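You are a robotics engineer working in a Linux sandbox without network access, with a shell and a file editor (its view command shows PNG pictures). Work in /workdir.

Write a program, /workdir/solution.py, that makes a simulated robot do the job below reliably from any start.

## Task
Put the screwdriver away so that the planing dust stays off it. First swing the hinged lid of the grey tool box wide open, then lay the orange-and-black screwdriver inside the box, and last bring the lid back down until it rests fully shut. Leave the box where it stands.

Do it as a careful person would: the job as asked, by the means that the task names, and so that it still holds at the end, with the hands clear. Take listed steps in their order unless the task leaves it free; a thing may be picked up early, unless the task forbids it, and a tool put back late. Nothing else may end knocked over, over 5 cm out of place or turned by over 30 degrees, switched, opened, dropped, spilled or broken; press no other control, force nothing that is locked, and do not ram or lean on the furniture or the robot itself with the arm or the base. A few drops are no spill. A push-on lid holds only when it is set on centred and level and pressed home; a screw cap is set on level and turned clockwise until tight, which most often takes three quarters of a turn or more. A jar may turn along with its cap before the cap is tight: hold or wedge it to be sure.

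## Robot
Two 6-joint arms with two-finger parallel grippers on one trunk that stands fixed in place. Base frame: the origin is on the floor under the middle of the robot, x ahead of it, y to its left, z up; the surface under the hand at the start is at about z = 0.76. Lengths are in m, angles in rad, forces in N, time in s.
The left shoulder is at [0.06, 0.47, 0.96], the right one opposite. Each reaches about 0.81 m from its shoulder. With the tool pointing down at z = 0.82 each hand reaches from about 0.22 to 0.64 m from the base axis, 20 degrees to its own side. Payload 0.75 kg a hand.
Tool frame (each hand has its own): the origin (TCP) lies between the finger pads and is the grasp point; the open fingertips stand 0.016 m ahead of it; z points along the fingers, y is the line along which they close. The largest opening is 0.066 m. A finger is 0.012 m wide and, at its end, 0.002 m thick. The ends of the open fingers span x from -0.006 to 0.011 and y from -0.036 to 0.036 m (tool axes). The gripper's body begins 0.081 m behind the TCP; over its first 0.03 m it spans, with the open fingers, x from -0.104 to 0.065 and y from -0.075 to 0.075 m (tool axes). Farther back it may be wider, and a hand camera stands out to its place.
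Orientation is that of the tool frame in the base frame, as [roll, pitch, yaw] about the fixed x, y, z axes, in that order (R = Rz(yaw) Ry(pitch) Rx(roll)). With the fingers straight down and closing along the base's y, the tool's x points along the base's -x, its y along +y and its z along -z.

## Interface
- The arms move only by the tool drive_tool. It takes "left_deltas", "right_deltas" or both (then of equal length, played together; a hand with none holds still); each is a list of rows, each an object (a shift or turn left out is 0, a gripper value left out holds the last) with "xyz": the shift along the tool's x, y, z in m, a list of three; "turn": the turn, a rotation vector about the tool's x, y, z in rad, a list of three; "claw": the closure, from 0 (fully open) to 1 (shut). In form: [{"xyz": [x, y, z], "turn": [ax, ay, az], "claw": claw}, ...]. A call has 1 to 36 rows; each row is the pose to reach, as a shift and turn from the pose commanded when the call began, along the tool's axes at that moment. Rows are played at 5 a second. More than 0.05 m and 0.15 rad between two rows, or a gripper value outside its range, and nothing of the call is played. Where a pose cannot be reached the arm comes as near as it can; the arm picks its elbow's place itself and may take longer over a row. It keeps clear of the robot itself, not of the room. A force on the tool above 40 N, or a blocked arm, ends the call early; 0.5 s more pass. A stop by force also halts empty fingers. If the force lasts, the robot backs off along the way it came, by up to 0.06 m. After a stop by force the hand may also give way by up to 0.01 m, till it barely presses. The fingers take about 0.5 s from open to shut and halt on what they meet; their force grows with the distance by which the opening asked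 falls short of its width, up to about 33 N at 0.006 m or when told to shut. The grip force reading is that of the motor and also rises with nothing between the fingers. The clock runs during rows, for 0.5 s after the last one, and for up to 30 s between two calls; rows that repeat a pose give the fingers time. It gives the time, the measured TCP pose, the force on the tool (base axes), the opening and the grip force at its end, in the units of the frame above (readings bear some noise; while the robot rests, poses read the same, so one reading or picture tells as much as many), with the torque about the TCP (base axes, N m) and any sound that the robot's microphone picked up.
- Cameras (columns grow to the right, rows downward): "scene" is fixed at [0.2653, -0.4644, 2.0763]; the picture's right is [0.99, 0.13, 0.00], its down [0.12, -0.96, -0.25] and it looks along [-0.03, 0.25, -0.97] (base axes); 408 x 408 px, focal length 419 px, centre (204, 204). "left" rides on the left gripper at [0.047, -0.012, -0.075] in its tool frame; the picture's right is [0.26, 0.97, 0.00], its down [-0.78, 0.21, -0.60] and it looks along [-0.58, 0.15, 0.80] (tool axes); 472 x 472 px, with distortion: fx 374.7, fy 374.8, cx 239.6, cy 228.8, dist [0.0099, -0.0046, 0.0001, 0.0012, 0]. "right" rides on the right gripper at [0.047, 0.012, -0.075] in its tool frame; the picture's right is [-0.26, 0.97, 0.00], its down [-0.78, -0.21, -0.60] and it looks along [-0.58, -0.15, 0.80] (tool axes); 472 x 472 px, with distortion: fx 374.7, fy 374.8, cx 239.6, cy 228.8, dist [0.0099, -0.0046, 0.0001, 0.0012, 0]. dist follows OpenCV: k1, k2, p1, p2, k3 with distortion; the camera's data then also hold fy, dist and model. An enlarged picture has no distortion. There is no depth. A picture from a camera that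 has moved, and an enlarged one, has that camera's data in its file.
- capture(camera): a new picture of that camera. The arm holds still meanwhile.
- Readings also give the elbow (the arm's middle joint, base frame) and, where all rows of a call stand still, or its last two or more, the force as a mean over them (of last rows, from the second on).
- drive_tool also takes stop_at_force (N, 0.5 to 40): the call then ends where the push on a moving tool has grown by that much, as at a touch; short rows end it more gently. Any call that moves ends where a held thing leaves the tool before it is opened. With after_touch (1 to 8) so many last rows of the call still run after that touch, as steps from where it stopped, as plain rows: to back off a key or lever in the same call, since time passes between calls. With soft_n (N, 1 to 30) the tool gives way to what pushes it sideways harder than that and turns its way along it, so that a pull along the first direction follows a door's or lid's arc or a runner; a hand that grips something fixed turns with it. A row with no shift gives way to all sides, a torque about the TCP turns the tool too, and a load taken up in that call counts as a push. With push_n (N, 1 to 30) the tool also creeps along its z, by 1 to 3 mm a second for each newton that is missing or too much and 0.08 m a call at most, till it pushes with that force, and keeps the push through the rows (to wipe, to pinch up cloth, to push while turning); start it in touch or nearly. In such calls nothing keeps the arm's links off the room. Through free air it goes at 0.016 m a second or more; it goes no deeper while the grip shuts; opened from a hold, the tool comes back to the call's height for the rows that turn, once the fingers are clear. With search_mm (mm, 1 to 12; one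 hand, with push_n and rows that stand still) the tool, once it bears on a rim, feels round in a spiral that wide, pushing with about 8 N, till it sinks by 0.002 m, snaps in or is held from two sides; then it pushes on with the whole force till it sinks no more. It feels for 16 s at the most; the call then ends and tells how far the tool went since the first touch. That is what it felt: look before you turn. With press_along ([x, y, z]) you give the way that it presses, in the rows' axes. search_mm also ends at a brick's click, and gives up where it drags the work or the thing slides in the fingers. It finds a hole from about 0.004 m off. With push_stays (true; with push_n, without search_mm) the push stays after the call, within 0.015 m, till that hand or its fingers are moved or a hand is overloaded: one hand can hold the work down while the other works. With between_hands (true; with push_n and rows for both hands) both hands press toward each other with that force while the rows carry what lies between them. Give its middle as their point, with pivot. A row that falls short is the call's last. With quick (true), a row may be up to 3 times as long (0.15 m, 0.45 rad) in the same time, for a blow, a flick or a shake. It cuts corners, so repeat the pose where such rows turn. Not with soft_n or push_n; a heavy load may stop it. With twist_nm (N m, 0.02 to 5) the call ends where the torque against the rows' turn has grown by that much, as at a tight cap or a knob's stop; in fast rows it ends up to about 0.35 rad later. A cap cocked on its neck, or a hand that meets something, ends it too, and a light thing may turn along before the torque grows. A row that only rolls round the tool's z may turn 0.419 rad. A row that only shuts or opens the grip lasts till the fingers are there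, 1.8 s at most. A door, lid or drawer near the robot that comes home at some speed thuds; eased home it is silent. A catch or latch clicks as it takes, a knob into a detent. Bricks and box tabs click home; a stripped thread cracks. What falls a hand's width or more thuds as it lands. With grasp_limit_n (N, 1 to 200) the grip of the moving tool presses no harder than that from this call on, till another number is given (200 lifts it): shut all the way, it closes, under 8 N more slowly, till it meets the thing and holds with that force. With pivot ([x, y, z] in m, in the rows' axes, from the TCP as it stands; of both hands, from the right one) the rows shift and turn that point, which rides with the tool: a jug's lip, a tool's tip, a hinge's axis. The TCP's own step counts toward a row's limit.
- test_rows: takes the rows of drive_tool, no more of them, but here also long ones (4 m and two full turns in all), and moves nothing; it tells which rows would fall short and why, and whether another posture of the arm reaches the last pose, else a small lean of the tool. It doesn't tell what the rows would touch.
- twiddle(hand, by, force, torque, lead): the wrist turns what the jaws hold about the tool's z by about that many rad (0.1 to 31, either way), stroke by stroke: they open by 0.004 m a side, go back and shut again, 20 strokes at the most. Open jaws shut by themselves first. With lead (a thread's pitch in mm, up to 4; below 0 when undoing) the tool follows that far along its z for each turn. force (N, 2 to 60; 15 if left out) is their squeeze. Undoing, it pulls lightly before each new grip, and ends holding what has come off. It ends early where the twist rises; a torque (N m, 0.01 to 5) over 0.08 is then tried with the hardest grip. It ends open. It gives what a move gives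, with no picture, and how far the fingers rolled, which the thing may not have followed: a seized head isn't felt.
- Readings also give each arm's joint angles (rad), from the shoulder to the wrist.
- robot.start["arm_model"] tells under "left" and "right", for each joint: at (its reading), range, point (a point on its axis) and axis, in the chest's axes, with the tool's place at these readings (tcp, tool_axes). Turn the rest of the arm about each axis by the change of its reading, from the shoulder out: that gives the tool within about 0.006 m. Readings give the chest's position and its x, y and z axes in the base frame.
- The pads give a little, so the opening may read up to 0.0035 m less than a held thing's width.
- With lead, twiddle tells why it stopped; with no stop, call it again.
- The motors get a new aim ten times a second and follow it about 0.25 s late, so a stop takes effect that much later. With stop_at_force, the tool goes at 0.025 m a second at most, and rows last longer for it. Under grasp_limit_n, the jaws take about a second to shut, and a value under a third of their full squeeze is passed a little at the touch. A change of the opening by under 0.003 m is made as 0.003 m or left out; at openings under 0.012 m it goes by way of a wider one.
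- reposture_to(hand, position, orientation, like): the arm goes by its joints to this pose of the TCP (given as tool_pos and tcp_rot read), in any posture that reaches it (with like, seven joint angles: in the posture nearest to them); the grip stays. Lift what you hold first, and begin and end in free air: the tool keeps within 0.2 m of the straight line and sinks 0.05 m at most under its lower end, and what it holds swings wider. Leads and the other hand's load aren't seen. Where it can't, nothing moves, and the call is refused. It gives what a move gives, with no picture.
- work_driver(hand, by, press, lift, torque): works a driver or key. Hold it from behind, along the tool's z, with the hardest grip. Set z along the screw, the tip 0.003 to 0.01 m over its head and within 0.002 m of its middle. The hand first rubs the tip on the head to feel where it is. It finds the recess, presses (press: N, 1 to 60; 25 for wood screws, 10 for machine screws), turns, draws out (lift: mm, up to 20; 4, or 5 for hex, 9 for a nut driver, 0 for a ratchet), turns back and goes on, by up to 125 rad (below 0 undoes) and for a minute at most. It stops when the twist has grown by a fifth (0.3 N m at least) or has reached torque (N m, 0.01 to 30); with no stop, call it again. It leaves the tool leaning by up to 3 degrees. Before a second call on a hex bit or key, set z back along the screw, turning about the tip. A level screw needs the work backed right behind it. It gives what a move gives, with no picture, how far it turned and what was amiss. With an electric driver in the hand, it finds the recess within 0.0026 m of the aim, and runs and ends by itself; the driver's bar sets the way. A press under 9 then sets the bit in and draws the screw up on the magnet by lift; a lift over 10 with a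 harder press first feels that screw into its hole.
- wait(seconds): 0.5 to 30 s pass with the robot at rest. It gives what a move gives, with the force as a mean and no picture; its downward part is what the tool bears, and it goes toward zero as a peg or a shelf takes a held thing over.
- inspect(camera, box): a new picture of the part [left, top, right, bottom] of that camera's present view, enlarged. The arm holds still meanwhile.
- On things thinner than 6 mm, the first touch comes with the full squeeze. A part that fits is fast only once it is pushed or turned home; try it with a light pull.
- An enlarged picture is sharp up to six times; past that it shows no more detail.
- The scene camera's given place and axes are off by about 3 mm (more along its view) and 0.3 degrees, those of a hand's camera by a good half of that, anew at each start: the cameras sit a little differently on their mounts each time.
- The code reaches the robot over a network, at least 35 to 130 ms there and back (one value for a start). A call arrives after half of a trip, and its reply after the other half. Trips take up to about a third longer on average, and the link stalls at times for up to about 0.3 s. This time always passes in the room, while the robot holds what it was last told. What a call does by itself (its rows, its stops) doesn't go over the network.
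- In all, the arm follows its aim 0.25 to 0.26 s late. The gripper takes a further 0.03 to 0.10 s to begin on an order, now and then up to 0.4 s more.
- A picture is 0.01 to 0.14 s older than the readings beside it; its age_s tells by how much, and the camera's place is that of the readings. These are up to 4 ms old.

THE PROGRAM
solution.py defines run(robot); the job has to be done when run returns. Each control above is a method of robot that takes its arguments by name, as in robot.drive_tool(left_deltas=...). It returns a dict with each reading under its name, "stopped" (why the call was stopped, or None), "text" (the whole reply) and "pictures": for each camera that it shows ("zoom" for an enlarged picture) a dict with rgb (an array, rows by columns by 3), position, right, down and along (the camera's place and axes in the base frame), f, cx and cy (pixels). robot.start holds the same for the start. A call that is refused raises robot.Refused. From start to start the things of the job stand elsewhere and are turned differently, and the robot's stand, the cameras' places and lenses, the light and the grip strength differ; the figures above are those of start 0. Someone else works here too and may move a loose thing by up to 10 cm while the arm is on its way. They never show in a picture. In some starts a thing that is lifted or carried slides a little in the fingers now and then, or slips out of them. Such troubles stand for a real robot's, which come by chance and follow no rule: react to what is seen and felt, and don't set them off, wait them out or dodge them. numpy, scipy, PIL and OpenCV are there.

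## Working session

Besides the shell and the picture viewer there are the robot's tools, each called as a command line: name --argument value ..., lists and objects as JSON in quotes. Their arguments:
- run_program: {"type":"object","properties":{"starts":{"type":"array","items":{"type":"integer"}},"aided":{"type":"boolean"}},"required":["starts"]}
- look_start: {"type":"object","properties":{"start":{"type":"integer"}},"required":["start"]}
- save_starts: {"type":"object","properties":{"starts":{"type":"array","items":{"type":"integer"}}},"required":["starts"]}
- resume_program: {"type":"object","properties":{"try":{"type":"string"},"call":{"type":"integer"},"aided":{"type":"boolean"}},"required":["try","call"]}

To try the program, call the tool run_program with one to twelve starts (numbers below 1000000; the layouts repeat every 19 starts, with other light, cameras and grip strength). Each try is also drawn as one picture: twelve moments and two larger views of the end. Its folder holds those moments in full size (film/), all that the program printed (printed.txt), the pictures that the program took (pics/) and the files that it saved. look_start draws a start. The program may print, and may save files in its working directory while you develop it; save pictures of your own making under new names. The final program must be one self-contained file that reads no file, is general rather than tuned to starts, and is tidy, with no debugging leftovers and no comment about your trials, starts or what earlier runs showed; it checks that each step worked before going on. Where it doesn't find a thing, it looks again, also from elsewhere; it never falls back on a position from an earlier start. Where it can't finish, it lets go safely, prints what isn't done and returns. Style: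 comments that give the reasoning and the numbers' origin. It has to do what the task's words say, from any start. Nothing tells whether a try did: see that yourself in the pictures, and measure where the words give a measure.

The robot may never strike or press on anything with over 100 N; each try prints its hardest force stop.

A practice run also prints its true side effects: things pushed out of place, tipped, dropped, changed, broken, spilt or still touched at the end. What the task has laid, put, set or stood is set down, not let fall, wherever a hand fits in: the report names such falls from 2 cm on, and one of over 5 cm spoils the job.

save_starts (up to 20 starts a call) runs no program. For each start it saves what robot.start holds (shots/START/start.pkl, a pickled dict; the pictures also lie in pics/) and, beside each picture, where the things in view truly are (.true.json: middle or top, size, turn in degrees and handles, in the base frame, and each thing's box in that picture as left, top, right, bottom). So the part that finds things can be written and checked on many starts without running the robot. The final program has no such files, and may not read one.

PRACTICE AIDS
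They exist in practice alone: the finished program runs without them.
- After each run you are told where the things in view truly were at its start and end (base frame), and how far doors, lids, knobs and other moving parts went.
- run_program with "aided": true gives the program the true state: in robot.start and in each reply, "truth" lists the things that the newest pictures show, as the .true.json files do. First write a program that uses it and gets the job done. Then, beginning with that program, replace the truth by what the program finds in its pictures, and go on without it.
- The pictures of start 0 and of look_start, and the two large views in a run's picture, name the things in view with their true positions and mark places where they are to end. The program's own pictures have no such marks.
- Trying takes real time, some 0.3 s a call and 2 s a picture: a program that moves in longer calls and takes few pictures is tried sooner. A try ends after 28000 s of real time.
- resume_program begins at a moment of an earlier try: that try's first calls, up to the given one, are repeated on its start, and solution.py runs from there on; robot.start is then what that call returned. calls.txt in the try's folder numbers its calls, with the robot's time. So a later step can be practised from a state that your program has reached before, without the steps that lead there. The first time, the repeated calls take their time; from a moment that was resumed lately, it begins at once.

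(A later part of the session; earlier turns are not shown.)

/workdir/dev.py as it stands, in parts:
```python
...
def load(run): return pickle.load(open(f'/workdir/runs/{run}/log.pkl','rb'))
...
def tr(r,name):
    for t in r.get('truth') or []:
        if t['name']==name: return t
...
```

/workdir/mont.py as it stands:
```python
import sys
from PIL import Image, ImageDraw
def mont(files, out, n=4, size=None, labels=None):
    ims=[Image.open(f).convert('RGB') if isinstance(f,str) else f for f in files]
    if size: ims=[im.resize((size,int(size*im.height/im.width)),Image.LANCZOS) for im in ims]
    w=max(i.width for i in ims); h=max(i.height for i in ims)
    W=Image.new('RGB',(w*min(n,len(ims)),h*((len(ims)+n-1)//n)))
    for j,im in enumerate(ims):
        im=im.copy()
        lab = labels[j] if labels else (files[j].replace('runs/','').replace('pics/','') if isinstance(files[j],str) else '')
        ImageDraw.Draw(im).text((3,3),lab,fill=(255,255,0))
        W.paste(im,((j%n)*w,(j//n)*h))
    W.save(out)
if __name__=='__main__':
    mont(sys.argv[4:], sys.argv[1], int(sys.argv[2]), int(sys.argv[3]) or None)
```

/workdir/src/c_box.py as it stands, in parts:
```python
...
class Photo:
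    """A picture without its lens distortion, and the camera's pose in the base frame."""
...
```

```bash
cd /workdir; cat src/c_box.py src/d_driver.py src/z_dev.py; cat dev.py lg.sh exp26.py t2.py
```

```text
# ---------------------------------------------------------------- seeing the box

# The box frame has its origin on the table under the box's middle, x toward the hinge, y to the
# robot's left. All sizes of the box are measured from pictures of it.
HALF_WIDTH, HALF_LENGTH = 0.1038, 0.2
FLOOR_Z, RIM_Z, LID_Z = 0.003, 0.124, 0.179
HINGE = vec(0.106, 0, RIM_Z)
WIDE_OPEN = 105    # degrees, at the hinge's stop


def on_lid(point, degrees):
    """Where a point of the shut lid is when the lid stands open by that angle."""
    return HINGE + (point - HINGE) @ about_y(degrees).T


class BoxEdges:
    """Points, 4 mm apart, on the straight edges that the box shows in a picture."""

    def __init__(self):
        self.rows = []
        wide, long, front = HALF_WIDTH, HALF_LENGTH, (-1, 0, 0)
        for y, z, weight in ((0.0922, 0.128, 2), (0.1322, 0.128, 2)):    # latch plates on the lid
            self.add(True, (-0.1083, y, z), (-0.1083, y, 0.1417), front, weight)
        self.add(True, (-0.1083, 0.095, 0.1437), (-0.1083, 0.129, 0.1437), front)
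        for y in (0.0894, 0.1352):                                       # and on the body
            self.add(False, (-0.1078, y, 0.096), (-0.1078, y, 0.114), front, 2)
        self.add(False, (-0.1078, 0.092, 0.0938), (-0.1078, 0.132, 0.0938), front)
        for y, z in ((0.156, 0.105), (0.1443, 0.105), (0.1314, 0.085), (0.1194, 0.085)):    # ribs
            self.add(False, (-0.1047, y, 0.015), (-0.1055, y, z), front, 0.4, facing=0.4)
        self.add(False, (-0.1057, 0.146, 0.1067), (-0.1057, 0.154, 0.1067), front, facing=0.4)
        # The tab, a rounded bar that is lighter than the lid.
        self.add(True, (-0.1056, 0.002, 0.1295), (-0.1056, 0.027, 0.1295), (-0.5, 0, -1), 1.5,
                 radius=0.0042, lighter=(0.5, 0, 1), facing=0.2)
        self.add(True, (-wide, 0.002, 0.1337), (-wide, 0.027, 0.1337), (-1, 0, 1),
                 lighter=(-1, 0, -1), facing=0.7)
        self.add(True, (-0.1056, 0.0306, 0.128), (-0.1056, 0.0306, 0.131), (-0.5, 1, 0), 2,
                 radius=0.0042, lighter=(0, -1, 0), facing=0.6)
        # The lid's rim, lighter than what lies under it.
        for near, far in ((0.04, 0.08), (0.145, 0.18)):
            self.add(True, (-wide, near, RIM_Z), (-wide, far, RIM_Z), front, 1.5, lighter=UP)
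        self.add(True, (-0.08, long, RIM_Z), (0.08, long, RIM_Z), (0, 1, 0), lighter=UP)
        # The body's foot, darker than the table.
        self.add(False, (-0.0976, 0.002, FLOOR_Z), (-0.0976, 0.11, FLOOR_Z), front, 0.5, lighter=-UP)
        self.add(False, (-0.08, 0.1941, FLOOR_Z), (0.08, 0.1941, FLOOR_Z), (0, 1, 0), 0.5, lighter=-UP)
        for y in (0.0998, 0.1806):                                       # panels on the lid
            self.add(True, (-0.054, y, 0.1811), (0.054, y, 0.1811), UP, facing=0.15)
        self.add(True, (-0.075, 0.1851, 0.1658), (0.075, 0.1851, 0.1658), (0, 1, 1), radius=0.0132)
        for side in (-1, 1):
            self.add(True, (side * 0.065, 0.11, 0.1811), (side * 0.065, 0.17, 0.1811), UP, facing=0.15)
            self.add(True, (side * 0.0889, 0.002, 0.1658), (side * 0.0889, 0.175, 0.1658),
                     (side, 0, 1), 0.7, radius=0.0132)
            self.add(True, (side * 0.0894, 0.1856, 0.128), (side * 0.0877, 0.1839, 0.165),
                     (side, 1, 0), radius=0.0144)
            self.add(False, (side * 0.0832, 0.1797, 0.01), (side * 0.0894, 0.1856, 0.118),
                     (side, 1, 0), 0.7, radius=0.0144)
        # Rims that show only while the lid is off them.
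        first_rim = len(self.rows)
        for side in (-1, 1):
            self.add(False, (side * 0.103, 0.002, 0.123), (side * 0.103, 0.18, 0.123), UP, 0.7, facing=-1)
        self.add(False, (-0.085, 0.199, 0.123), (0.085, 0.199, 0.123), UP, facing=-1)
        self.add(True, (-0.103, 0.002, RIM_Z), (-0.103, 0.18, RIM_Z), (1, 0, 0), 0.7, facing=-0.12)
        self.add(True, (-0.085, 0.199, RIM_Z), (0.085, 0.199, RIM_Z), (0, -1, 0), facing=-0.12)
        (self.lid, self.points, self.along, self.outward, self.lighter, self.weight, self.radius,
         self.facing) = (np.array(column) for column in zip(*self.rows))
        self.rim = np.arange(len(self.rows)) >= first_rim

    def add(self, lid, begin, end, outward, weight=1.0, radius=0.0, lighter=(0, 0, 0), facing=None):
        """An edge of the box's left half, and its mirror image. A sharp edge shows when `outward`
        points at the camera by more than the cosine `facing`. A rounded one is given by its axis
        and shows as an outline, where that lies so near to `outward`."""
        begin, end = vec(*begin), vec(*end)
        facing = facing or (0.72 if radius else 0.12)
        for mirror in (vec(1, 1, 1), vec(1, -1, 1)):
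            for point in np.linspace(begin, end, max(2, int(np.linalg.norm(end - begin) / 0.004))):
                self.rows.append((lid, point * mirror, unit(end - begin) * mirror,
                                  unit(vec(*outward)) * mirror, lighter * mirror, weight, radius, facing))

    def seen_from(self, eye, degrees):
        """Index, place, direction and lighter side of the points that show from `eye`."""
        swing = about_y(degrees)
        points = np.where(self.lid[:, None], on_lid(self.points, degrees), self.points)
        along, outward, lighter = (np.where(self.lid[:, None], v @ swing.T, v)
                                   for v in (self.along, self.outward, self.lighter))
        sight = eye - points
        square = sight - along * np.sum(sight * along, 1, keepdims=True)
        sine = np.minimum(self.radius / np.linalg.norm(square, axis=1), 0.9)[:, None]
        aside = unit(np.cross(along, square))
        aside *= np.sign(np.sum(aside * outward, 1, keepdims=True))
        normal = aside * np.sqrt(1 - sine ** 2) + unit(square) * sine
        points = points + normal * self.radius[:, None]
        shows = np.sum(np.where(self.radius[:, None] > 0, normal, unit(sight)) * outward, 1) > self.facing
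        if degrees < 1.5:
            shows &= ~self.rim
        shows &= ~self.walled_off(eye, points, 0.008, RIM_Z)
        shows &= ~self.walled_off(on_lid(eye, -degrees), on_lid(points, -degrees), LID_Z - 0.005, RIM_Z)
        index = np.flatnonzero(shows)
        return index, points[index], along[index], lighter[index] * (degrees < 60)

    @staticmethod
    def walled_off(eye, points, closed_z, open_z):
        """Which points lie behind a wall of the shell that is closed at one height and open at the
        other. The shell is taken some millimetres too small, so that it spares its own edges."""
        corners = np.array([[-0.096, -0.192, closed_z], [0.096, 0.192, open_z]])
        cuts = (corners[:, None] - eye) / (points - eye + 1e-12)
        enter, leave = cuts.min(0).max(1), cuts.max(0).min(1)
        mouth = cuts[1, :, 2]
        return (enter < leave) & (leave > 0) & (((enter < 1) & (enter != mouth))
                                                | ((leave < 1) & (leave != mouth)))


BOX_EDGES = BoxEdges()


class Photo:
    """A picture without its lens distortion, and the camera's pose in the base frame."""

    def __init__(self, picture):
        self.focal = vec(picture["f"], picture.get("fy", picture["f"]))
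        self.centre = vec(picture["cx"], picture["cy"]) - 0.5
        self.rgb = picture["rgb"]
        if "dist" in picture:
            lens = np.r_[np.c_[np.diag(self.focal), self.centre], [[0, 0, 1]]]
            self.rgb = cv2.undistort(self.rgb, lens, np.array(picture["dist"]))
        self.pos = np.array(picture["position"])
        self.rot = Rotation.from_matrix(
            np.column_stack([picture["right"], picture["down"], picture["along"]])).as_matrix()

    def pixels(self, local):
        """Columns and rows of points that are given in the camera's axes."""
        return self.centre + self.focal * local[..., :2] / np.maximum(local[..., 2:], 1e-3)

    def rays(self, pixels):
        """Directions of sight in the base frame, each of length 1 along the camera's axis."""
        flat = (pixels - self.centre) / self.focal
        return np.concatenate([flat, np.ones_like(flat[..., :1])], -1) @ self.rot.T


def finger_mask(hand):
    """Where the open or nearly open fingers stand in their own camera's picture."""
    inward = (2 * JAW - hand.gap) * 2000    # px; each jaw moves 4 px a millimetre
    near = [(0, 92), (120 + inward, 92 + inward / 3), (124 + inward, 140 + inward / 3),
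            (0, 320 + 4 * inward)]
    far = [(342 - inward, 195), (356 - inward, 155), (480, 207), (480, 472), (390 - 2 * inward, 472)]
    mask = np.zeros((472, 480), np.uint8)
    cv2.fillPoly(mask, [np.int32(near), np.int32(far)], 1)
    mask = cv2.dilate(mask, np.ones((13, 13)))
    return (mask if hand.side == "left" else mask[:, ::-1])[:, :472] > 0


class BoxFit:
    """Fits the box's edges to those of a picture.

    The state has seven numbers: the camera's shift and its turn about `pivot`, both in the box
    frame and counted from the believed pose, and the lid's angle in degrees. `spread` tells how far
    the first six may be off, and keeps the fit in place where the picture leaves it open."""

    def __init__(self, photo, box_pos, box_rot, pivot, spread, hidden=False):
        self.photo, self.pivot, self.spread = photo, pivot, spread
        self.eye, self.axes = box_rot.T @ (photo.pos - box_pos), box_rot.T @ photo.rot
        self.hidden = np.pad(np.zeros(np.subtract(photo.rgb.shape[:2], 8), bool), 4,
                             constant_values=True) | hidden
        # In the logarithm an edge is as strong in the shade as in the sun.
        shade = np.log(photo.rgb.mean(2, dtype=np.float32) + 15)
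        self.slopes = {blur: np.dstack([ndimage.gaussian_filter(shade, blur, order)
                                        for order in ((0, 1), (1, 0))])
                       * np.float32(blur ** 0.5) * ~self.hidden[..., None] for blur in (1.2, 2.5)}

    def leeway(self, believed):
        """A shut lid is held at its angle; any other may be some degrees off."""
        return np.r_[self.spread, 3 if believed[6] else 0.01]

    def camera(self, state):
        spin = turn(state[3:6])
        return self.pivot + spin @ (self.eye - self.pivot) + state[:3], spin @ self.axes

    def edges(self, state):
        """The edge points as this state shows them: pixels, normals (toward the lighter side where
        that is known), whether it is known, weights, and how the pixels move with the state."""
        eye, axes = self.camera(state)
        index, points, along, lighter = BOX_EDGES.seen_from(eye, state[6])
        local = (points - eye) @ axes
        pixels = self.photo.pixels(local)
        keep = (local[:, 2] > 0.03) & (np.abs(pixels - self.photo.centre).max(1) < 330)
        index, points, along, lighter, local, pixels = (
            v[keep] for v in (index, points, along, lighter, local, pixels))

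        def drift(motion):
            return (self.photo.pixels(local + 1e-5 * motion @ axes) - pixels) / 1e-5

        tangent = drift(along)
        normal = unit(tangent + 1e-9) @ [[0, 1], [-1, 0]]
        normal[np.sum(drift(lighter) * normal, 1) < 0] *= -1
        weight = BOX_EDGES.weight[index] * np.clip(np.linalg.norm(tangent, axis=1) / 2000, 0.15, 1.5)
        swing = np.cross([0, np.radians(1), 0], points - HINGE) * BOX_EDGES.lid[index, None]
        motions = [*-np.eye(3), *(np.cross(points - self.pivot - state[:3], axis) for axis in np.eye(3)),
                   swing]
        return pixels, normal, lighter.any(1), weight, np.stack([drift(m) for m in motions], -1)

    def match(self, state, reach, blur):
        """For each point in view the offset, within `reach` px along its normal, of the picture's
        edge and that edge's clearness from 0 to 1; then the weights and the Jacobian."""
        pixels, normal, sided, weight, moves = self.edges(state)
        column, row = np.clip(pixels, 0, np.subtract(self.hidden.shape[::-1], 1)).astype(int).T
        pixels, normal, sided, weight, moves = (v[~self.hidden[row, column]]
                                                for v in (pixels, normal, sided, weight, moves))
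        tangent, offsets = normal @ [[0, -1], [1, 0]], np.linspace(-reach, reach, 17)
        probes = pixels[:, None] + normal[:, None] * offsets[:, None]
        slope = np.zeros(probes.shape)
        for slide in (-3, 0, 3) if len(probes) else ():
            slope += cv2.remap(self.slopes[blur], np.float32(probes + slide * tangent[:, None]), None,
                               cv2.INTER_LINEAR) / 3
        across = np.sum(slope * normal[:, None], 2)
        strength = np.where(sided[:, None], across, np.abs(across))
        strength = np.maximum(strength - np.abs(np.sum(slope * tangent[:, None], 2)), 0)
        best = np.argmax(strength * np.exp(-0.7 * (offsets / reach) ** 2), 1)
        strength = strength[np.arange(len(best)), best]
        clear = strength / (strength + 0.015) * (best > 0) * (best < 16)
        return offsets[best], clear, weight, np.einsum("pi,pij->pj", normal, moves)

    def refine(self, state, believed, reach=14):
        """The fit next to `state`, as (score, share of the edges found, state)."""
        leeway = self.leeway(believed)
        for reach in np.minimum((14, 9, 6, 4, 3, 3), reach):
            offset, clear, weight, jacobian = self.match(state, reach, 2.5 if reach > 4 else 1.2)
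            step = np.zeros(7)
            for _ in range(4):
                trust = weight * (2 * clear / reach) ** 2 / (1 + (3 * (offset - jacobian @ step) / reach) ** 2)
                step = np.linalg.solve(jacobian.T @ (jacobian * trust[:, None]) + np.diag(leeway ** -2),
                                       jacobian.T @ (trust * offset) - (state - believed) / leeway ** 2)
            state = state + step
        offset, clear, weight, _ = self.match(state, 3, 1.2)
        found = weight @ (clear * np.exp(-0.5 * (offset / 1.5) ** 2))
        # Texture alone gives a point about 0.15; ten points' worth of doubt spoils a fit on scraps.
        score = found - 0.15 * weight.sum() - 0.5 * np.sum(((state - believed) / leeway) ** 2)
        return score, found / (weight.sum() + 5), state

    def search(self, starts, believed, cell):
        """The best fit around any of these states. Each is first slid over the picture, by up to 14
        cells of `cell` px, on maps of the edges that run in each of 24 directions."""
        maps = []
        for angle in np.arange(24) * np.pi / 12:
            across, lengthwise = np.moveaxis(self.slopes[2.5 if cell > 2 else 1.2] @ about_z(np.degrees(angle))[:2, :2], 2, 0)
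            strength = np.maximum(across - 1.5 * np.abs(lengthwise), 0)
            clear = cv2.dilate(strength / (strength + 0.02), np.ones((2 * cell + 1, 2 * cell + 1)))
            maps.append(np.pad(np.where(self.hidden, 0.15, clear)[::cell, ::cell], 30, constant_values=0.15))
        maps = np.float32(maps)
        maps = np.concatenate([0.85 * np.maximum(maps, np.roll(maps, 12, 0)), maps]) - 0.15
        slides, rated = np.arange(-14, 15, 2), []
        for state in starts:
            pixels, normal, sided, weight, moves = self.edges(state)
            way = np.rint(np.arctan2(normal[:, 1], normal[:, 0]) * 12 / np.pi).astype(int) % 24 + 24 * sided
            column, row = np.clip(np.rint(pixels / cell).astype(int) + 30, 14, maps.shape[1] - 15).T
            scores = np.tensordot(weight, maps[way[:, None, None], row[:, None, None] + slides[:, None],
                                               column[:, None, None] + slides], 1)
            slide = slides[list(np.unravel_index(scores.argmax(), scores.shape))][::-1] * cell
            gain = np.tensordot(weight, moves[..., :3], 1) / (weight.sum() + 1e-9) * self.spread[:3]
            state = state + np.r_[np.linalg.pinv(gain) @ slide * self.spread[:3], 0, 0, 0, 0]
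            rated.append((scores.max() - 0.5 * np.sum(((state - believed) / self.leeway(believed)) ** 2), state))
        rated.sort(key=lambda entry: -entry[0])
        return max((self.refine(state, believed, 5 * cell) for _, state in rated[:25]), key=lambda fit: fit[0])


# ---------------------------------------------------------------- seeing the screwdriver

# The handle's two orange parts as (place along the axis, radius), measured from pictures. Places
# count from the middle of the black grip toward the tip.
BUTT = [(-0.045, 0.002), (-0.0439, 0.008), (-0.0412, 0.0132), (-0.0369, 0.0161), (-0.0282, 0.0159)]
COLLAR = [(0.0343, 0.0121), (0.0509, 0.0133), (0.0557, 0.0108), (0.0581, 0.005)]
AXIS_Z = 0.015       # of the lying handle above what it lies on
ORANGE_SPAN = 0.082    # between the middles of butt and collar
COMPASS = np.array([[np.cos(a), np.sin(a)] for a in np.arange(16) * np.pi / 8])


def lathe(profile):
    """Points and normals of the surface that a profile sweeps about the x axis."""
    place, radius = np.array(profile).T
    ring = np.array([[0, np.cos(a), np.sin(a)] for a in np.arange(48) * np.pi / 24])
    slope = np.stack([-np.gradient(radius), np.gradient(place)], 1)
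    points = place[:, None, None] * vec(1, 0, 0) + radius[:, None, None] * ring
    normals = unit(slope[:, :1, None] * vec(1, 0, 0) + slope[:, 1:, None] * ring)
    return points.reshape(-1, 3), normals.reshape(-1, 3)


ORANGE_PARTS = lathe(BUTT), lathe(COLLAR)


def orange_pairs(photo, level, slack):
    """Pairs of orange patches that have about the size and spacing of butt and collar if they lie
    at this height. Each patch is given as its pixels and its middle in the base frame."""
    red, green, blue = np.moveaxis(cv2.GaussianBlur(np.float32(photo.rgb), (0, 0), 0.7) + 8, 2, 0)
    # The logarithm of red over blue is about 1.0 on the handle and 0.2 on the brown table; the
    # picture's median takes out the camera's colour cast. Sunlit wood is yellower than the handle.
    hue = np.log(red / blue)
    labels, _ = ndimage.label((hue > np.clip(np.median(hue), 0, 0.3) + 0.42) & (green < 0.7 * red))
    patches = []
    for label, window in enumerate(ndimage.find_objects(labels), 1):
        # The handle tints the wood beside it, but faintly.
        glow = (red - blue)[window] * (labels[window] == label)
        parts, _ = ndimage.label(glow > 0.42 * np.percentile(glow[glow > 0], 90))
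        pixels = np.argwhere(parts == np.bincount(parts.ravel())[1:].argmax() + 1)
        pixels = (pixels + [window[0].start, window[1].start])[:, ::-1]
        ray = photo.rays(pixels.mean(0))
        depth = (level - photo.pos[2]) / ray[2]
        area = len(pixels) * (depth / photo.focal[0]) ** 2    # about 500 mm2 for either part
        if depth > 0 and 1.2e-4 < area < 16e-4:
            patches.append((pixels, photo.pos + depth * ray))
    return [(one, other) for one in patches for other in patches
            if abs(np.linalg.norm(one[1] - other[1]) / ORANGE_SPAN - 1) < slack]


def fit_screwdriver(photo, level, doubt):
    """The middle of the grip and the handle's axes (x toward the tip) in the base frame, or None.
    The outlines of butt and collar are fitted to the orange patches, taken both ways round. The
    axis is believed to lie at the height `level`, give or take `doubt`; the size tells the rest."""
    fits = []
    for patches in orange_pairs(photo, level, 0.15 + 12 * doubt):
        butt, collar = patches[0][1], patches[1][1]
        scale = np.linalg.norm(butt - photo.pos) / photo.focal[0]    # m a pixel
        reaches = [pixels @ COMPASS.T for pixels, _ in patches]
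        # Where the picture's border cuts a patch, its outline says nothing.
        ends = np.concatenate([pixels[reach.argmax(0)] for (pixels, _), reach in zip(patches, reaches)])
        whole = (ends.min(1) > 3) & np.all(ends < np.subtract(photo.rgb.shape[1::-1], 4), 1)
        outline = np.concatenate([reach.max(0) + 0.4 for reach in reaches])

        def misses(pose):
            axes, drawn = about_z(pose[3]) @ about_y(pose[4]), []
            for points, normals in ORANGE_PARTS:
                sight = pose[:3] + points @ axes.T - photo.pos
                facing = np.sum(sight * (normals @ axes.T), 1) < 0
                drawn.append((photo.pixels(sight[facing] @ photo.rot) @ COMPASS.T).max(0))
            # In mm. Lying on its tip, the handle slopes by some degrees.
            return np.r_[((np.concatenate(drawn) - outline) * scale * 1000)[whole],
                         (pose[2] - level) / doubt, pose[4] / 3]

        guess = np.r_[0.56 * butt + 0.44 * collar, heading(collar - butt), 0]
        fit = optimize.least_squares(misses, guess, loss="soft_l1", x_scale=[0.003] * 3 + [3, 3], max_nfev=30)
        if whole.sum() >= 20:
            fits.append((np.mean(np.abs(fit.fun)), fit.x))
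    miss, pose = min(fits, key=lambda fit: fit[0], default=(np.inf, None))
    return (pose[:3], about_z(pose[3])) if miss < 1.6 else None




import pickle, traceback
np.set_printoptions(precision=4, suppress=True, linewidth=250)
import builtins
DEV = open('dev.txt', 'w')
def say(*a): builtins.print(*a); builtins.print(*a, file=DEV, flush=True)
def note(*a): builtins.print(*a, file=DEV, flush=True)
RAW = {}; LOG = []; TRUTH = {}; FITS = []; PULL = [None]
_call = Rig.call
def _logged(self, control, **kw):
    r = _call(self, control, **kw)
    for t in r.get('truth') or []: TRUTH[t['name']] = t
    import sys
    f = sys._getframe(1); st = []
    while f: st.append(f.f_code.co_name); f = f.f_back
    st = [s for s in st if s not in ('drive', 'go', 'shift', 'reach', 'photo', 'grip', '<module>', 'wrapped', 'both', '_logged')][:2]
    LOG.append((control, kw, r, dict(box=(self.box_pos, self.box_rot), where=st, **{h.side: (h.error_pos, h.error_rot, h.aim_pos, h.aim_rot) for h in (self.left, self.right)})))
    s = ''
    if control in ('drive_tool', 'reposture_to') and self.box_pos is not None:
        for h in (self.left, self.right):
            if h.side + '_deltas' in kw or kw.get('hand') == h.side:
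                s += ' %s %s p%.0f lag %s F %s g%.1f' % (h.side[0], (h.pos * 1000).round().astype(int), -np.degrees(np.arcsin(h.rot[2, 2])), ((h.aim_pos - h.read_pos) * 1000).round().astype(int), np.round(h.reading('force')).astype(int), h.gap * 1000)
        b, l, d = (TRUTH.get(n) for n in ('tool box', 'tool box lid', 'cross screwdriver'))
        if b and l: s += ' | box %s %d t%d lid %.1f' % (b['centre'][:2], b['yaw'], b['tilt'], l['now'])
        if d and any('screw' in x or 'set_' in x for x in st): s += ' sd %s y%d t%d' % ((self.box_rot.T @ (np.array(d['handles'][0]) - self.box_pos) * 1000).round().astype(int), d['yaw'], d['tilt'])
        note(len(LOG), st[0] + s)
    if r.get('stopped') or 'out of reach' in r['text']: note('   !!', len(LOG), (r['stopped'] or [l for l in r['text'].split('\n') if 'out of reach' in l][0])[:200])
    for l in r['text'].split('\n'):
        if any(w in l for w in ('sound', 'hear', 'click', 'thud')): note('   ))', len(LOG), l[:120])
    return r
Rig.call = _logged
_refine = BoxFit.refine
def _r(self, *a, **k):
    out = _refine(self, *a, **k); FITS.append(out); return out
BoxFit.refine = _r
def _wrap(name, show):
    fn = RAW[name] = globals()[name]
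    def wrapped(*a, **k):
        FITS.clear(); out = fn(*a, **k); note('   ..', len(LOG), name, show(out, *a)); return out
    globals()[name] = wrapped
def _fit(out, *a):
    sc, sh, x = max(FITS, key=lambda f: f[0]); l = TRUTH.get('tool box lid')
    shut = max([f[0] for f in FITS if abs(f[2][6]) < 0.3], default=0); opn = max([f[0] for f in FITS if abs(f[2][6]) >= 0.3], default=0)
    return '[%.0f/%.0f] ' % (shut, opn) + 'score %.0f share %.2f %s %s lid %.1f (%s)' % (sc, sh, (x[:3] * 1000).round(1), np.degrees(x[3:6]).round(1), x[6], l and l['now'])
_wrap('sight', _fit); _wrap('locate_box', _fit)
for _n in ('screwdriver_from_above', 'screwdriver_from_hand'): _wrap(_n, lambda o, *a: o and ((o[0] * 1000).round(1), round(heading(o[1][:, 0]))))
_wrap('plan_grasp', lambda o, *a: o)
print = say
_run = run
def run(robot):
    for t in robot.start.get('truth') or []: TRUTH[t['name']] = t
    try: _run(robot)
    except SystemExit: pass
    except Exception: traceback.print_exc(); print(traceback.format_exc())
    finally: pickle.dump([('start', {}, robot.start, {})] + LOG, open('log.pkl', 'wb'))
_watch = Hook.watch
def _w(self):
    out = _watch(self); note('      watch risen %.1f lid %.1f creep %.1f' % (self.risen, self.lid, self.creep * 1000)); return out
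Hook.watch = _w
import pickle, glob, sys, time, types
exec(''.join(open(f'/workdir/src/{n}.py').read() for n in ('a_head','b_arm','c_box')))
import os
for n in ('d_driver','e_job'):
    if os.path.exists(f'/workdir/src/{n}.py'): exec(open(f'/workdir/src/{n}.py').read())
from PIL import Image
from mont import mont
np.set_printoptions(precision=3, suppress=True, linewidth=220)
def load(run): return pickle.load(open(f'/workdir/runs/{run}/log.pkl','rb'))
def scene_runs(): return sorted([g[5:] for g in glob.glob('runs/008_*')+glob.glob('runs/009_*')],key=lambda s:int(s.split('start')[1]))
LAY=pickle.load(open('/workdir/layouts.pkl','rb'))
def tr(r,name):
    for t in r.get('truth') or []:
        if t['name']==name: return t
def draw(fit,state,k=1.0):
    im=cv2.resize((255*(fit.photo.rgb/255.)**.6).astype('uint8'),None,fx=k,fy=k)
    px=fit.edges(state)[0]; c,r=np.clip(px,0,np.subtract(fit.hidden.shape[::-1],1)).astype(int).T; px=px[~fit.hidden[r,c]]
    off,cl,w,_=fit.match(state,3,1.2)
    for u,o in zip(px,cl*np.exp(-.5*(off/1.5)**2)): cv2.circle(im,tuple(int(round(a)) for a in (u+.5)*k-.5),1,(0,255,0) if o>.25 else (255,0,0),-1)
    return Image.fromarray(im)
def walk(run):
    """yields (i, control, kw, merged readings, state, next state)"""
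    L=load(run); R={}; T={}
    for i,(c,kw,r,st) in enumerate(L):
        R.update(r)
        for t in r.get('truth') or []: T[t['name']]=t
        yield i,c,kw,dict(R,truth=list(T.values())),st,(L[i+1][3] if i+1<len(L) else st)
#!/bin/sh
# lg.sh run from to : compact dev log
sed -n "/$2/,/$3/p" runs/$1/dev.txt | grep -v "sight" | sed -e 's/ g66.0//; s/ g0.0//; s/push_body_down/pbd/; s/\[ */[/g; s/  */ /g' | awk '/^ watch/{printf " |%s %s %s", $3,$5,$7; next} {printf "\n%s", $0} END{print ""}' | cut -c1-${4:-210}

def _run(robot):
    rig = Rig(robot); left, right = rig.left, rig.right
    b0 = TRUTH['tool box']
    try: open_lid(rig, 0); say('OPENED')
    except Unfinished as e: say('FAIL', e)
    b = TRUTH['tool box']
    say('calls', len(LOG), 'box moved', ((np.array(b['centre']) - b0['centre']) * 1000).round(), b['yaw'] - b0['yaw'], 'lid', TRUTH['tool box lid']['now'])
from dev import *
ims=[];labs=[]
for run,idx in (('044_start2',(30,37,48,52)),('044_start15',(48,58))):
    L=load(run)
    for i in idx:
        p=Photo(L[i][2]['pictures']['left']); ims.append(Image.fromarray((255*(p.rgb/255.)**.6).astype('uint8'))); labs.append(f'{run} {i}')
mont(ims,'view/a.png',3,None,labs)
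```

```bash
cd /workdir; ls runs | tail -30
```

```text
035_start15
035_start16
035_start2
035_start3
035_start4
035_start5
035_start7
035_start9
036_start2
037_start2
038_start2
039_start13
039_start2
040_start13
040_start2
041_start2
042_start0
042_start13
042_start2
043_start0
043_start13
043_start2
044_start1
044_start13
044_start15
044_start16
044_start17
044_start18
044_start2
044_start4
```

```bash
cd /workdir; ./lg.sh 044_start15 " step l" XXXX 200
```

```text
26 step l [-112 -14 153] p6 lag [3 0 12] F [-6 -11 -14] | box [0.326, 0.171] -85 t0 lid -0.0
27 step l [-110 -14 159] p7 lag [2 -1 17] F [-2 -14 -19] | box [0.326, 0.171] -85 t0 lid 0.1
28 step l [-108 -12 166] p7 lag [0 -3 21] F [1 -12 -21] | box [0.326, 0.172] -86 t2 lid 0.1 |1.7 0.0 0.0
30 step l [-109 -13 171] p6 lag [1 -4 21] F [1 -9 -21] | box [0.325, 0.172] -86 t3 lid 0.1 |3.3 0.0 0.0
32 step l [-108 -15 177] p6 lag [0 -4 22] F [2 -9 -20] | box [0.323, 0.17] -85 t5 lid 0.1 |4.9 0.0 0.0
34 pbd r [-67 -229 172] p42 lag [0 4 5] F [-8 -10 0] | box [0.323, 0.17] -85 t5 lid 0.1
35 pbd r [-71 -215 160] p42 lag [3 5 5] F [-6 -10 3] | box [0.323, 0.17] -85 t5 lid 0.1
36 pbd r [-68 -212 158] p42 lag [0 8 8] F [-7 -16 2] | box [0.322, 0.171] -85 t6 lid 0.1
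37 pbd l [-108 -14 180] p6 lag [0 -5 20] F [0 -4 -18] r [-67 -211 156] p42 lag [0 7 7] F [-4 -15 5] | box [0.322, 0.172] -85 t6 lid 0.1 |5.6 0.0 0.0
39 pbd l [-108 -12 179] p6 lag [0 -7 20] F [-2 -4 -18] r [-67 -209 156] p42 lag [0 6 4] F [-7 -19 7] | box [0.322, 0.174] -86 t6 lid 0.1 |5.5 0.0 0.0
41 pbd l [-108 -12 179] p6 lag [0 -8 20] F [-2 0 -18] r [-67 -207 155] p42 lag [0 5 2] F [-6 -18 9] | box [0.323, 0.176] -86 t5 lid 0.1 |5.4 0.0 0.0
43 pbd l [-107 -10 178] p6 lag [-1 -10 21] F [0 5 -17] g66.1 r [-67 -205 154] p41 lag [-1 4 -1] F [-9 -18 11] | box [0.324, 0.178] -86 t5 lid 0.1 |5.1 0.0 0.0
45 pbd l [-106 -10 178] p6 lag [-1 -11 21] F [-1 10 -18] g66.1 r [-66 -204 154] p41 lag [-1 4 -3] F [-8 -20 12] | box [0.324, 0.179] -86 t5 lid 0.1 |5.1 0.0 0.0
47 pbd l [-108 -16 183] p5 lag [0 -4 16] F [0 2 -12] r [-68 -202 143] p42 lag [1 3 5] F [-3 -7 4] | box [0.331, 0.179] -84 t0 lid 6.2 |6.6 5.9 3.1
49 pbd r [-69 -213 142] p42 lag [2 -1 10] F [3 7 -1] | box [0.331, 0.179] -84 t0 lid 6.3
50 pbd r [-68 -249 147] p43 lag [1 0 15] F [8 12 -6] | box [0.331, 0.179] -84 t0 lid 6.5
51 pbd r [-68 -257 175] p42 lag [-1 0 14] F [11 9 -3] g65.8 | box [0.331, 0.179] -84 t0 lid 6.5 |6.9 6.1 4.4
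53 step l [-104 -18 195] p6 lag [2 0 15] F [-4 -7 -11] | box [0.331, 0.179] -84 t0 lid 9.6 |10.0 11.0 0.0
55 step l [-98 -15 208] p11 lag [2 0 14] F [-1 -5 -12] | box [0.331, 0.179] -84 t0 lid 13.0 |13.4 14.9 0.0
57 step l [-93 -13 218] p15 lag [2 -1 15] F [-1 -1 -10] | box [0.331, 0.179] -84 t0 lid 15.6 |16.0 17.6 0.0
60 open_lid r [-61 -240 178] p7 lag [2 0 4] F [-3 -1 5] | box [0.331, 0.179] -84 t0 lid 15.7
61 open_lid r [-59 -231 153] p8 lag [2 3 5] F [-7 -8 6] | box [0.331, 0.179] -84 t0 lid 15.7
62 open_lid r [-59 -196 151] p8 lag [2 3 6] F [-6 -9 6] | box [0.331, 0.179] -84 t0 lid 15.8
63 open_lid r [-59 -193 149] p8 lag [1 4 8] F [-7 -11 5] | box [0.331, 0.179] -84 t0 lid 15.8
64 open_lid l [-121 -13 224] p15 lag [0 -1 9] F [3 6 -2] | box [0.331, 0.179] -84 t0 lid 14.9
65 open_lid r [-56 -187 148] p9 lag [2 7 33] F [0 -6 -14] | box [0.332, 0.185] -84 t0 lid 15.3
66 open_lid r [-52 -184 171] p8 lag [-1 7 32] F [1 -5 -13] | box [0.33, 0.187] -84 t0 lid 24.3
67 open_lid l [-160 -14 249] p15 lag [-1 0 13] F [1 0 -9] | box [0.33, 0.188] -85 t0 lid 24.6
68 open_lid l [-183 130 319] p15 lag [1 6 3] F [-4 -10 -1] | box [0.33, 0.188] -85 t0 lid 25.0
69 swing_to l [-86 338 307] p12 lag [-77 -210 23] F [-4 -9 -2] | box [0.349, 0.205] -90 t0 lid 20.9
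70 come_to_see l [-83 314 182] p12 lag [0 -2 1] F [0 4 6] | box [0.349, 0.205] -90 t0 lid 21.1
72 open_lid l [88 275 313] p8 lag [4 1 3] F [-10 -5 -1] | box [0.349, 0.205] -90 t0 lid 21.5
73 open_lid l [117 183 300] p8 lag [0 -2 4] F [4 2 4] | box [0.349, 0.205] -90 t0 lid 21.6
74 open_lid l [115 180 297] p8 lag [-3 -2 8] F [7 4 0] | box [0.349, 0.205] -90 t0 lid 21.7
75 open_lid l [114 180 296] p8 lag [-4 -1 13] F [14 2 -4] | box [0.349, 0.205] -90 t0 lid 21.8
76 open_lid l [111 180 298] p8 lag [-3 0 15] F [7 0 -7] | box [0.349, 0.205] -90 t0 lid 21.8
77 open_lid r [-51 -181 185] p8 lag [2 0 26] F [10 10 -12] | box [0.349, 0.205] -90 t0 lid 24.5
78 open_lid r [-43 -184 204] p9 lag [4 0 30] F [-1 0 -13] | box [0.349, 0.205] -90 t0 lid 30.9
79 open_lid r [-25 -185 229] p8 lag [2 1 30] F [2 -2 -12] | box [0.349, 0.205] -90 t0 lid 41.4
80 open_lid r [-12 -184 244] p8 lag [-1 1 31] F [-1 -3 -12] | box [0.349, 0.207] -90 t0 lid 48.5
81 open_lid r [2 -184 258] p8 lag [-1 1 32] F [0 -2 -11] | box [0.349, 0.208] -90 t0 lid 55.3
82 carry_lid l [127 180 307] p8 lag [3 0 5] F [-12 -2 0] r [19 -182 281] p7 lag [2 0 23] F [-4 -3 -7] g0.0 | box [0.349, 0.208] -90 t0 lid 64.3
83 carry_lid l [157 183 292] p8 lag [4 -2 6] F [-12 -3 2] r [43 -184 298] p7 lag [3 0 7] F [-12 -9 0] g0.0 | box [0.349, 0.208] -90 t0 lid 79.0
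84 carry_lid l [182 181 284] p8 lag [3 -3 5] F [-11 -1 3] r [68 -185 286] p8 lag [1 1 10] F [-12 -10 1] g0.0 | box [0.349, 0.208] -90 t0 lid 88.5
85 carry_lid l [203 181 272] p8 lag [1 -3 4] F [-12 -1 2] r [92 -183 292] p8 lag [1 0 10] F [-13 -9 0] g0.0 | box [0.349, 0.208] -90 t0 lid 96.4
86 carry_lid l [221 181 256] p8 lag [0 -4 4] F [-11 -2 3] r [92 -183 292] p8 lag [1 0 10] F [-12 -7 0] g0.0 | box [0.349, 0.208] -90 t0 lid 104.4
87 carry_lid l [231 178 242] p8 lag [2 -1 5] F [-15 -4 2] r [92 -183 294] p8 lag [0 0 8] F [-1 0 4] g0.0 | box [0.349, 0.208] -90 t0 lid 105.0
88 open_lid l [213 274 253] p8 lag [1 2 9] F [-10 -6 0] r [79 -277 296] p8 lag [-4 -5 19] F [13 10 -4] g0.0 | box [0.349, 0.208] -90 t0 lid 105.0
89 open_lid l [-81 311 186] p11 lag [-3 2 3] F [7 8 -8] | box [0.349, 0.208] -90 t0 lid 105.0
OPENED
calls 90 box moved [26. 37. 1.] -4.0 lid 105.0
```

```bash
cd /workdir; ./lg.sh 044_start2 " step l" XXXX 230
```

```text
24 step l [-119 -19 154] p6 lag [6 0 18] F [-4 2 -5] | box [0.367, 0.057] -86 t0 lid -0.0
25 step l [-118 -19 155] p7 lag [6 -1 28] F [-4 -2 -11] | box [0.367, 0.057] -86 t0 lid -0.0
26 step l [-116 -19 159] p6 lag [4 -2 34] F [-2 -15 -19] | box [0.368, 0.057] -86 t1 lid 0.0
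27 step l [-113 -18 168] p6 lag [1 -3 37] F [0 -20 -20] | box [0.369, 0.058] -86 t2 lid 0.1 |2.2 -0.0 0.0
29 step l [-112 -18 173] p6 lag [0 -5 38] F [1 -13 -20] | box [0.369, 0.058] -86 t4 lid 0.1 |3.6 -0.0 0.0
31 pbd r [-69 -228 166] p42 lag [3 3 5] F [-9 -7 2] | box [0.369, 0.058] -86 t4 lid 0.1
32 pbd r [-67 -218 155] p42 lag [1 7 6] F [-8 -13 3] | box [0.369, 0.059] -86 t4 lid 0.1
33 pbd r [-67 -214 155] p42 lag [1 8 6] F [-8 -13 4] | box [0.369, 0.063] -87 t5 lid 0.1
34 pbd l [-111 -18 175] p6 lag [-1 -6 36] F [1 -9 -18] r [-67 -212 153] p42 lag [2 7 6] F [-8 -14 5] | box [0.369, 0.064] -87 t5 lid 0.1 |4.2 0.0 0.0
36 pbd l [-111 -17 174] p6 lag [-1 -7 37] F [1 -8 -19] r [-67 -210 152] p42 lag [1 6 3] F [-6 -13 7] | box [0.37, 0.066] -87 t4 lid 0.1 |4.0 3.4 0.0
38 pbd r [-67 -212 152] p42 lag [2 2 8] F [-4 0 -1] | box [0.37, 0.066] -87 t4 lid 0.1
39 pbd r [-66 -245 158] p42 lag [1 -1 11] F [10 7 -7] | box [0.37, 0.066] -87 t5 lid 0.1
40 pbd r [-70 -256 175] p42 lag [2 -2 11] F [12 5 -5] g65.8 | box [0.37, 0.066] -87 t5 lid 0.1 |4.5 0.0 0.0
42 pbd r [-68 -230 176] p42 lag [3 2 4] F [-9 -8 2] | box [0.37, 0.066] -87 t5 lid 0.1
43 pbd r [-68 -215 160] p42 lag [3 3 3] F [-9 -7 2] | box [0.37, 0.066] -87 t5 lid 0.1
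44 pbd r [-66 -212 158] p42 lag [1 7 6] F [-9 -14 2] | box [0.369, 0.066] -87 t5 lid 0.1
45 pbd l [-111 -17 178] p6 lag [-1 -7 33] F [2 -6 -16] r [-66 -210 156] p42 lag [0 6 5] F [-5 -11 4] | box [0.369, 0.068] -87 t5 lid 0.1 |4.9 0.0 0.0
47 pbd l [-111 -17 178] p6 lag [-1 -7 33] F [1 2 -14] r [-66 -209 155] p42 lag [0 6 3] F [-5 -13 7] | box [0.369, 0.069] -87 t5 lid 0.1 |4.9 3.6 0.1
49 pbd r [-66 -212 155] p42 lag [1 1 7] F [-2 2 -1] | box [0.369, 0.069] -87 t5 lid 0.1
50 pbd r [-66 -245 161] p42 lag [1 -1 11] F [9 6 -6] | box [0.369, 0.068] -87 t6 lid 0.1
51 pbd r [-71 -257 176] p42 lag [2 -1 10] F [13 6 -3] g65.8 | box [0.368, 0.068] -87 t6 lid 0.1 |5.3 4.9 0.0
53 step l [-111 -20 182] p6 lag [1 -6 40] F [1 -1 -20] | box [0.367, 0.067] -87 t7 lid 0.1 |6.1 0.0 0.0
55 pbd r [-66 -231 181] p42 lag [2 3 5] F [-9 -6 1] | box [0.367, 0.067] -87 t7 lid 0.1
56 pbd r [-67 -215 165] p42 lag [3 4 4] F [-8 -7 2] | box [0.367, 0.066] -87 t7 lid 0.1
57 pbd r [-65 -210 163] p42 lag [1 7 6] F [-8 -14 3] | box [0.367, 0.07] -87 t8 lid 0.0
58 pbd l [-111 -21 185] p6 lag [0 -5 37] F [1 -4 -18] r [-65 -208 161] p42 lag [1 7 5] F [-8 -15 5] | box [0.367, 0.071] -87 t8 lid 0.1 |6.9 -0.0 0.0
60 pbd l [-110 -20 185] p6 lag [0 -6 37] F [0 -3 -18] r [-65 -206 161] p42 lag [0 6 2] F [-6 -12 7] | box [0.368, 0.073] -88 t8 lid 0.1 |6.8 -0.0 0.3
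62 pbd l [-110 -19 184] p7 lag [0 -8 38] F [-1 -3 -19] r [-64 -204 160] p41 lag [0 5 0] F [-6 -15 10] | box [0.368, 0.075] -88 t7 lid 0.1 |6.6 0.0 1.7
64 pbd l [-111 -24 199] p5 lag [2 -3 23] F [-1 0 -8] r [-66 -201 153] p42 lag [2 3 4] F [-5 -7 4] | box [0.377, 0.078] -87 t0 lid -0.0
FAIL the left camera lost the tool box
calls 66 box moved [13. 21. 1.] -1.0 lid -0.0
```

```bash
cd /workdir; for r in runs/043_* runs/044_*; do echo -n "$r: "; grep -B1 "watch risen" $r/dev.txt | grep sight | sed -E 's/.*sight \[([0-9-]+)\/([0-9-]+)\].*lid ([-0-9.]+) \(([-0-9.]+)\)/\1 \2 \3 \4/' | awk '{printf "%d/%d:%.0f(%.0f) ", $1,$2,$3,$4}'; echo; done
```

```text
runs/043_start0: 0/28:0(0) 0/30:0(0) 0/34:0(0) 0/36:0(0) 0/38:0(0) 0/40:0(0) 0/42:0(0) 0/46:0(0) 0/48:0(0) 
runs/043_start13: 0/29:0(0) 0/31:0(0) 0/35:0(0) 0/37:0(0) 0/39:0(0) 0/41:0(0) 0/43:0(0) 0/45:0(0) 0/47:0(0) 0/49:0(0) 0/51:0(0) 0/53:0(0) 0/55:0(0) 0/59:0(0) 
runs/043_start2: 0/24:0(0) 0/26:0(0) 0/30:0(0) 0/32:0(0) 0/34:0(0) 0/36:0(0) 0/38:0(0) 0/40:0(0) 0/42:0(0) 0/44:0(0) 0/46:0(0) 0/50:0(0) 0/52:0(0) 
runs/044_start1: 96/95:0(0) 93/88:0(0) 94/85:0(0) 89/76:-0(0) 85/75:0(0) 85/72:0(0) 48/55:7(8) 48/52:8(8) 39/57:13(11) 54/61:17(15) 
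runs/044_start13: 95/90:0(0) 100/95:0(0) 97/92:0(0) 94/93:0(0) 93/88:0(0) 90/88:0(0) 91/90:-0(0) 91/85:-0(0) 85/85:0(0) 87/86:0(0) 89/87:0(0) 72/80:5(4) 70/80:6(5) 49/58:10(9) 48/59:14(12) 47/58:17(14) 
runs/044_start15: 98/91:0(0) 98/87:0(0) 93/84:0(0) 94/80:0(0) 94/79:0(0) 91/82:0(0) 99/88:0(0) 94/85:0(0) 43/65:6(6) 43/58:6(6) 52/53:11(10) 37/50:15(13) 40/56:18(16) 
runs/044_start16: 89/87:0(0) 90/87:0(0) 87/86:0(0) 89/79:0(0) 90/79:0(0) 51/60:7(6) 48/59:8(7) 45/57:12(10) 48/58:16(14) 
runs/044_start17: 91/0:0(0) 95/90:0(0) 96/92:0(0) 95/88:0(0) 96/89:0(0) 92/83:0(0) 92/86:0(0) 88/86:0(0) 47/52:12(10) 46/58:13(11) 
runs/044_start18: 88/82:0(0) 85/76:0(0) 86/76:0(0) 86/77:0(0) 93/82:0(0) 91/78:0(0) 44/52:8(8) 43/47:8(9) 48/68:14(12) 54/80:16(16) 
runs/044_start2: 96/92:-0(0) 91/89:-0(0) 90/89:0(0) 90/90:3(0) 92/89:0(0) 80/78:0(0) 76/80:4(0) 76/80:5(0) 75/73:0(0) 62/56:-0(0) 60/49:-0(0) 55/54:0(0) 
runs/044_start4: 80/82:2(0) 78/85:3(0) 78/76:-0(0) 86/77:0(0) 85/77:0(0) 86/77:0(0) 86/78:0(0) 49/74:8(9) 48/59:10(9) 47/68:13(13) 61/78:17(16) 
```

```bash
cd /workdir; cat > t3.py <<'EOF'
from dev import *
ims=[];labs=[]
for run in ('044_start2','044_start13','044_start4','044_start16','044_start17','044_start18'):
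    L=load(run)
    idx=[i for i,l in enumerate(L) if l[0]=='capture' and 'left' in l[2]['pictures'] and 'watch' in l[3]['where']]
    lids=[tr(L[i][2],'tool box lid')['now'] if tr(L[i][2],'tool box lid') else -1 for i in idx]
    sh=[i for i,l in zip(idx,lids) if l<0.5]; op=[i for i,l in zip(idx,lids) if l>2]
    for i in sh[-1:]+op[:1]:
        p=Photo(L[i][2]['pictures']['left']); ims.append(Image.fromarray((255*(p.rgb/255.)**.6).astype('uint8')).resize((330,330))); labs.append(f'{run} {i} {lids[idx.index(i)]}')
mont(ims,'view/a.png',4,None,labs)
EOF
python3 t3.py
```

```text
(no output)
```

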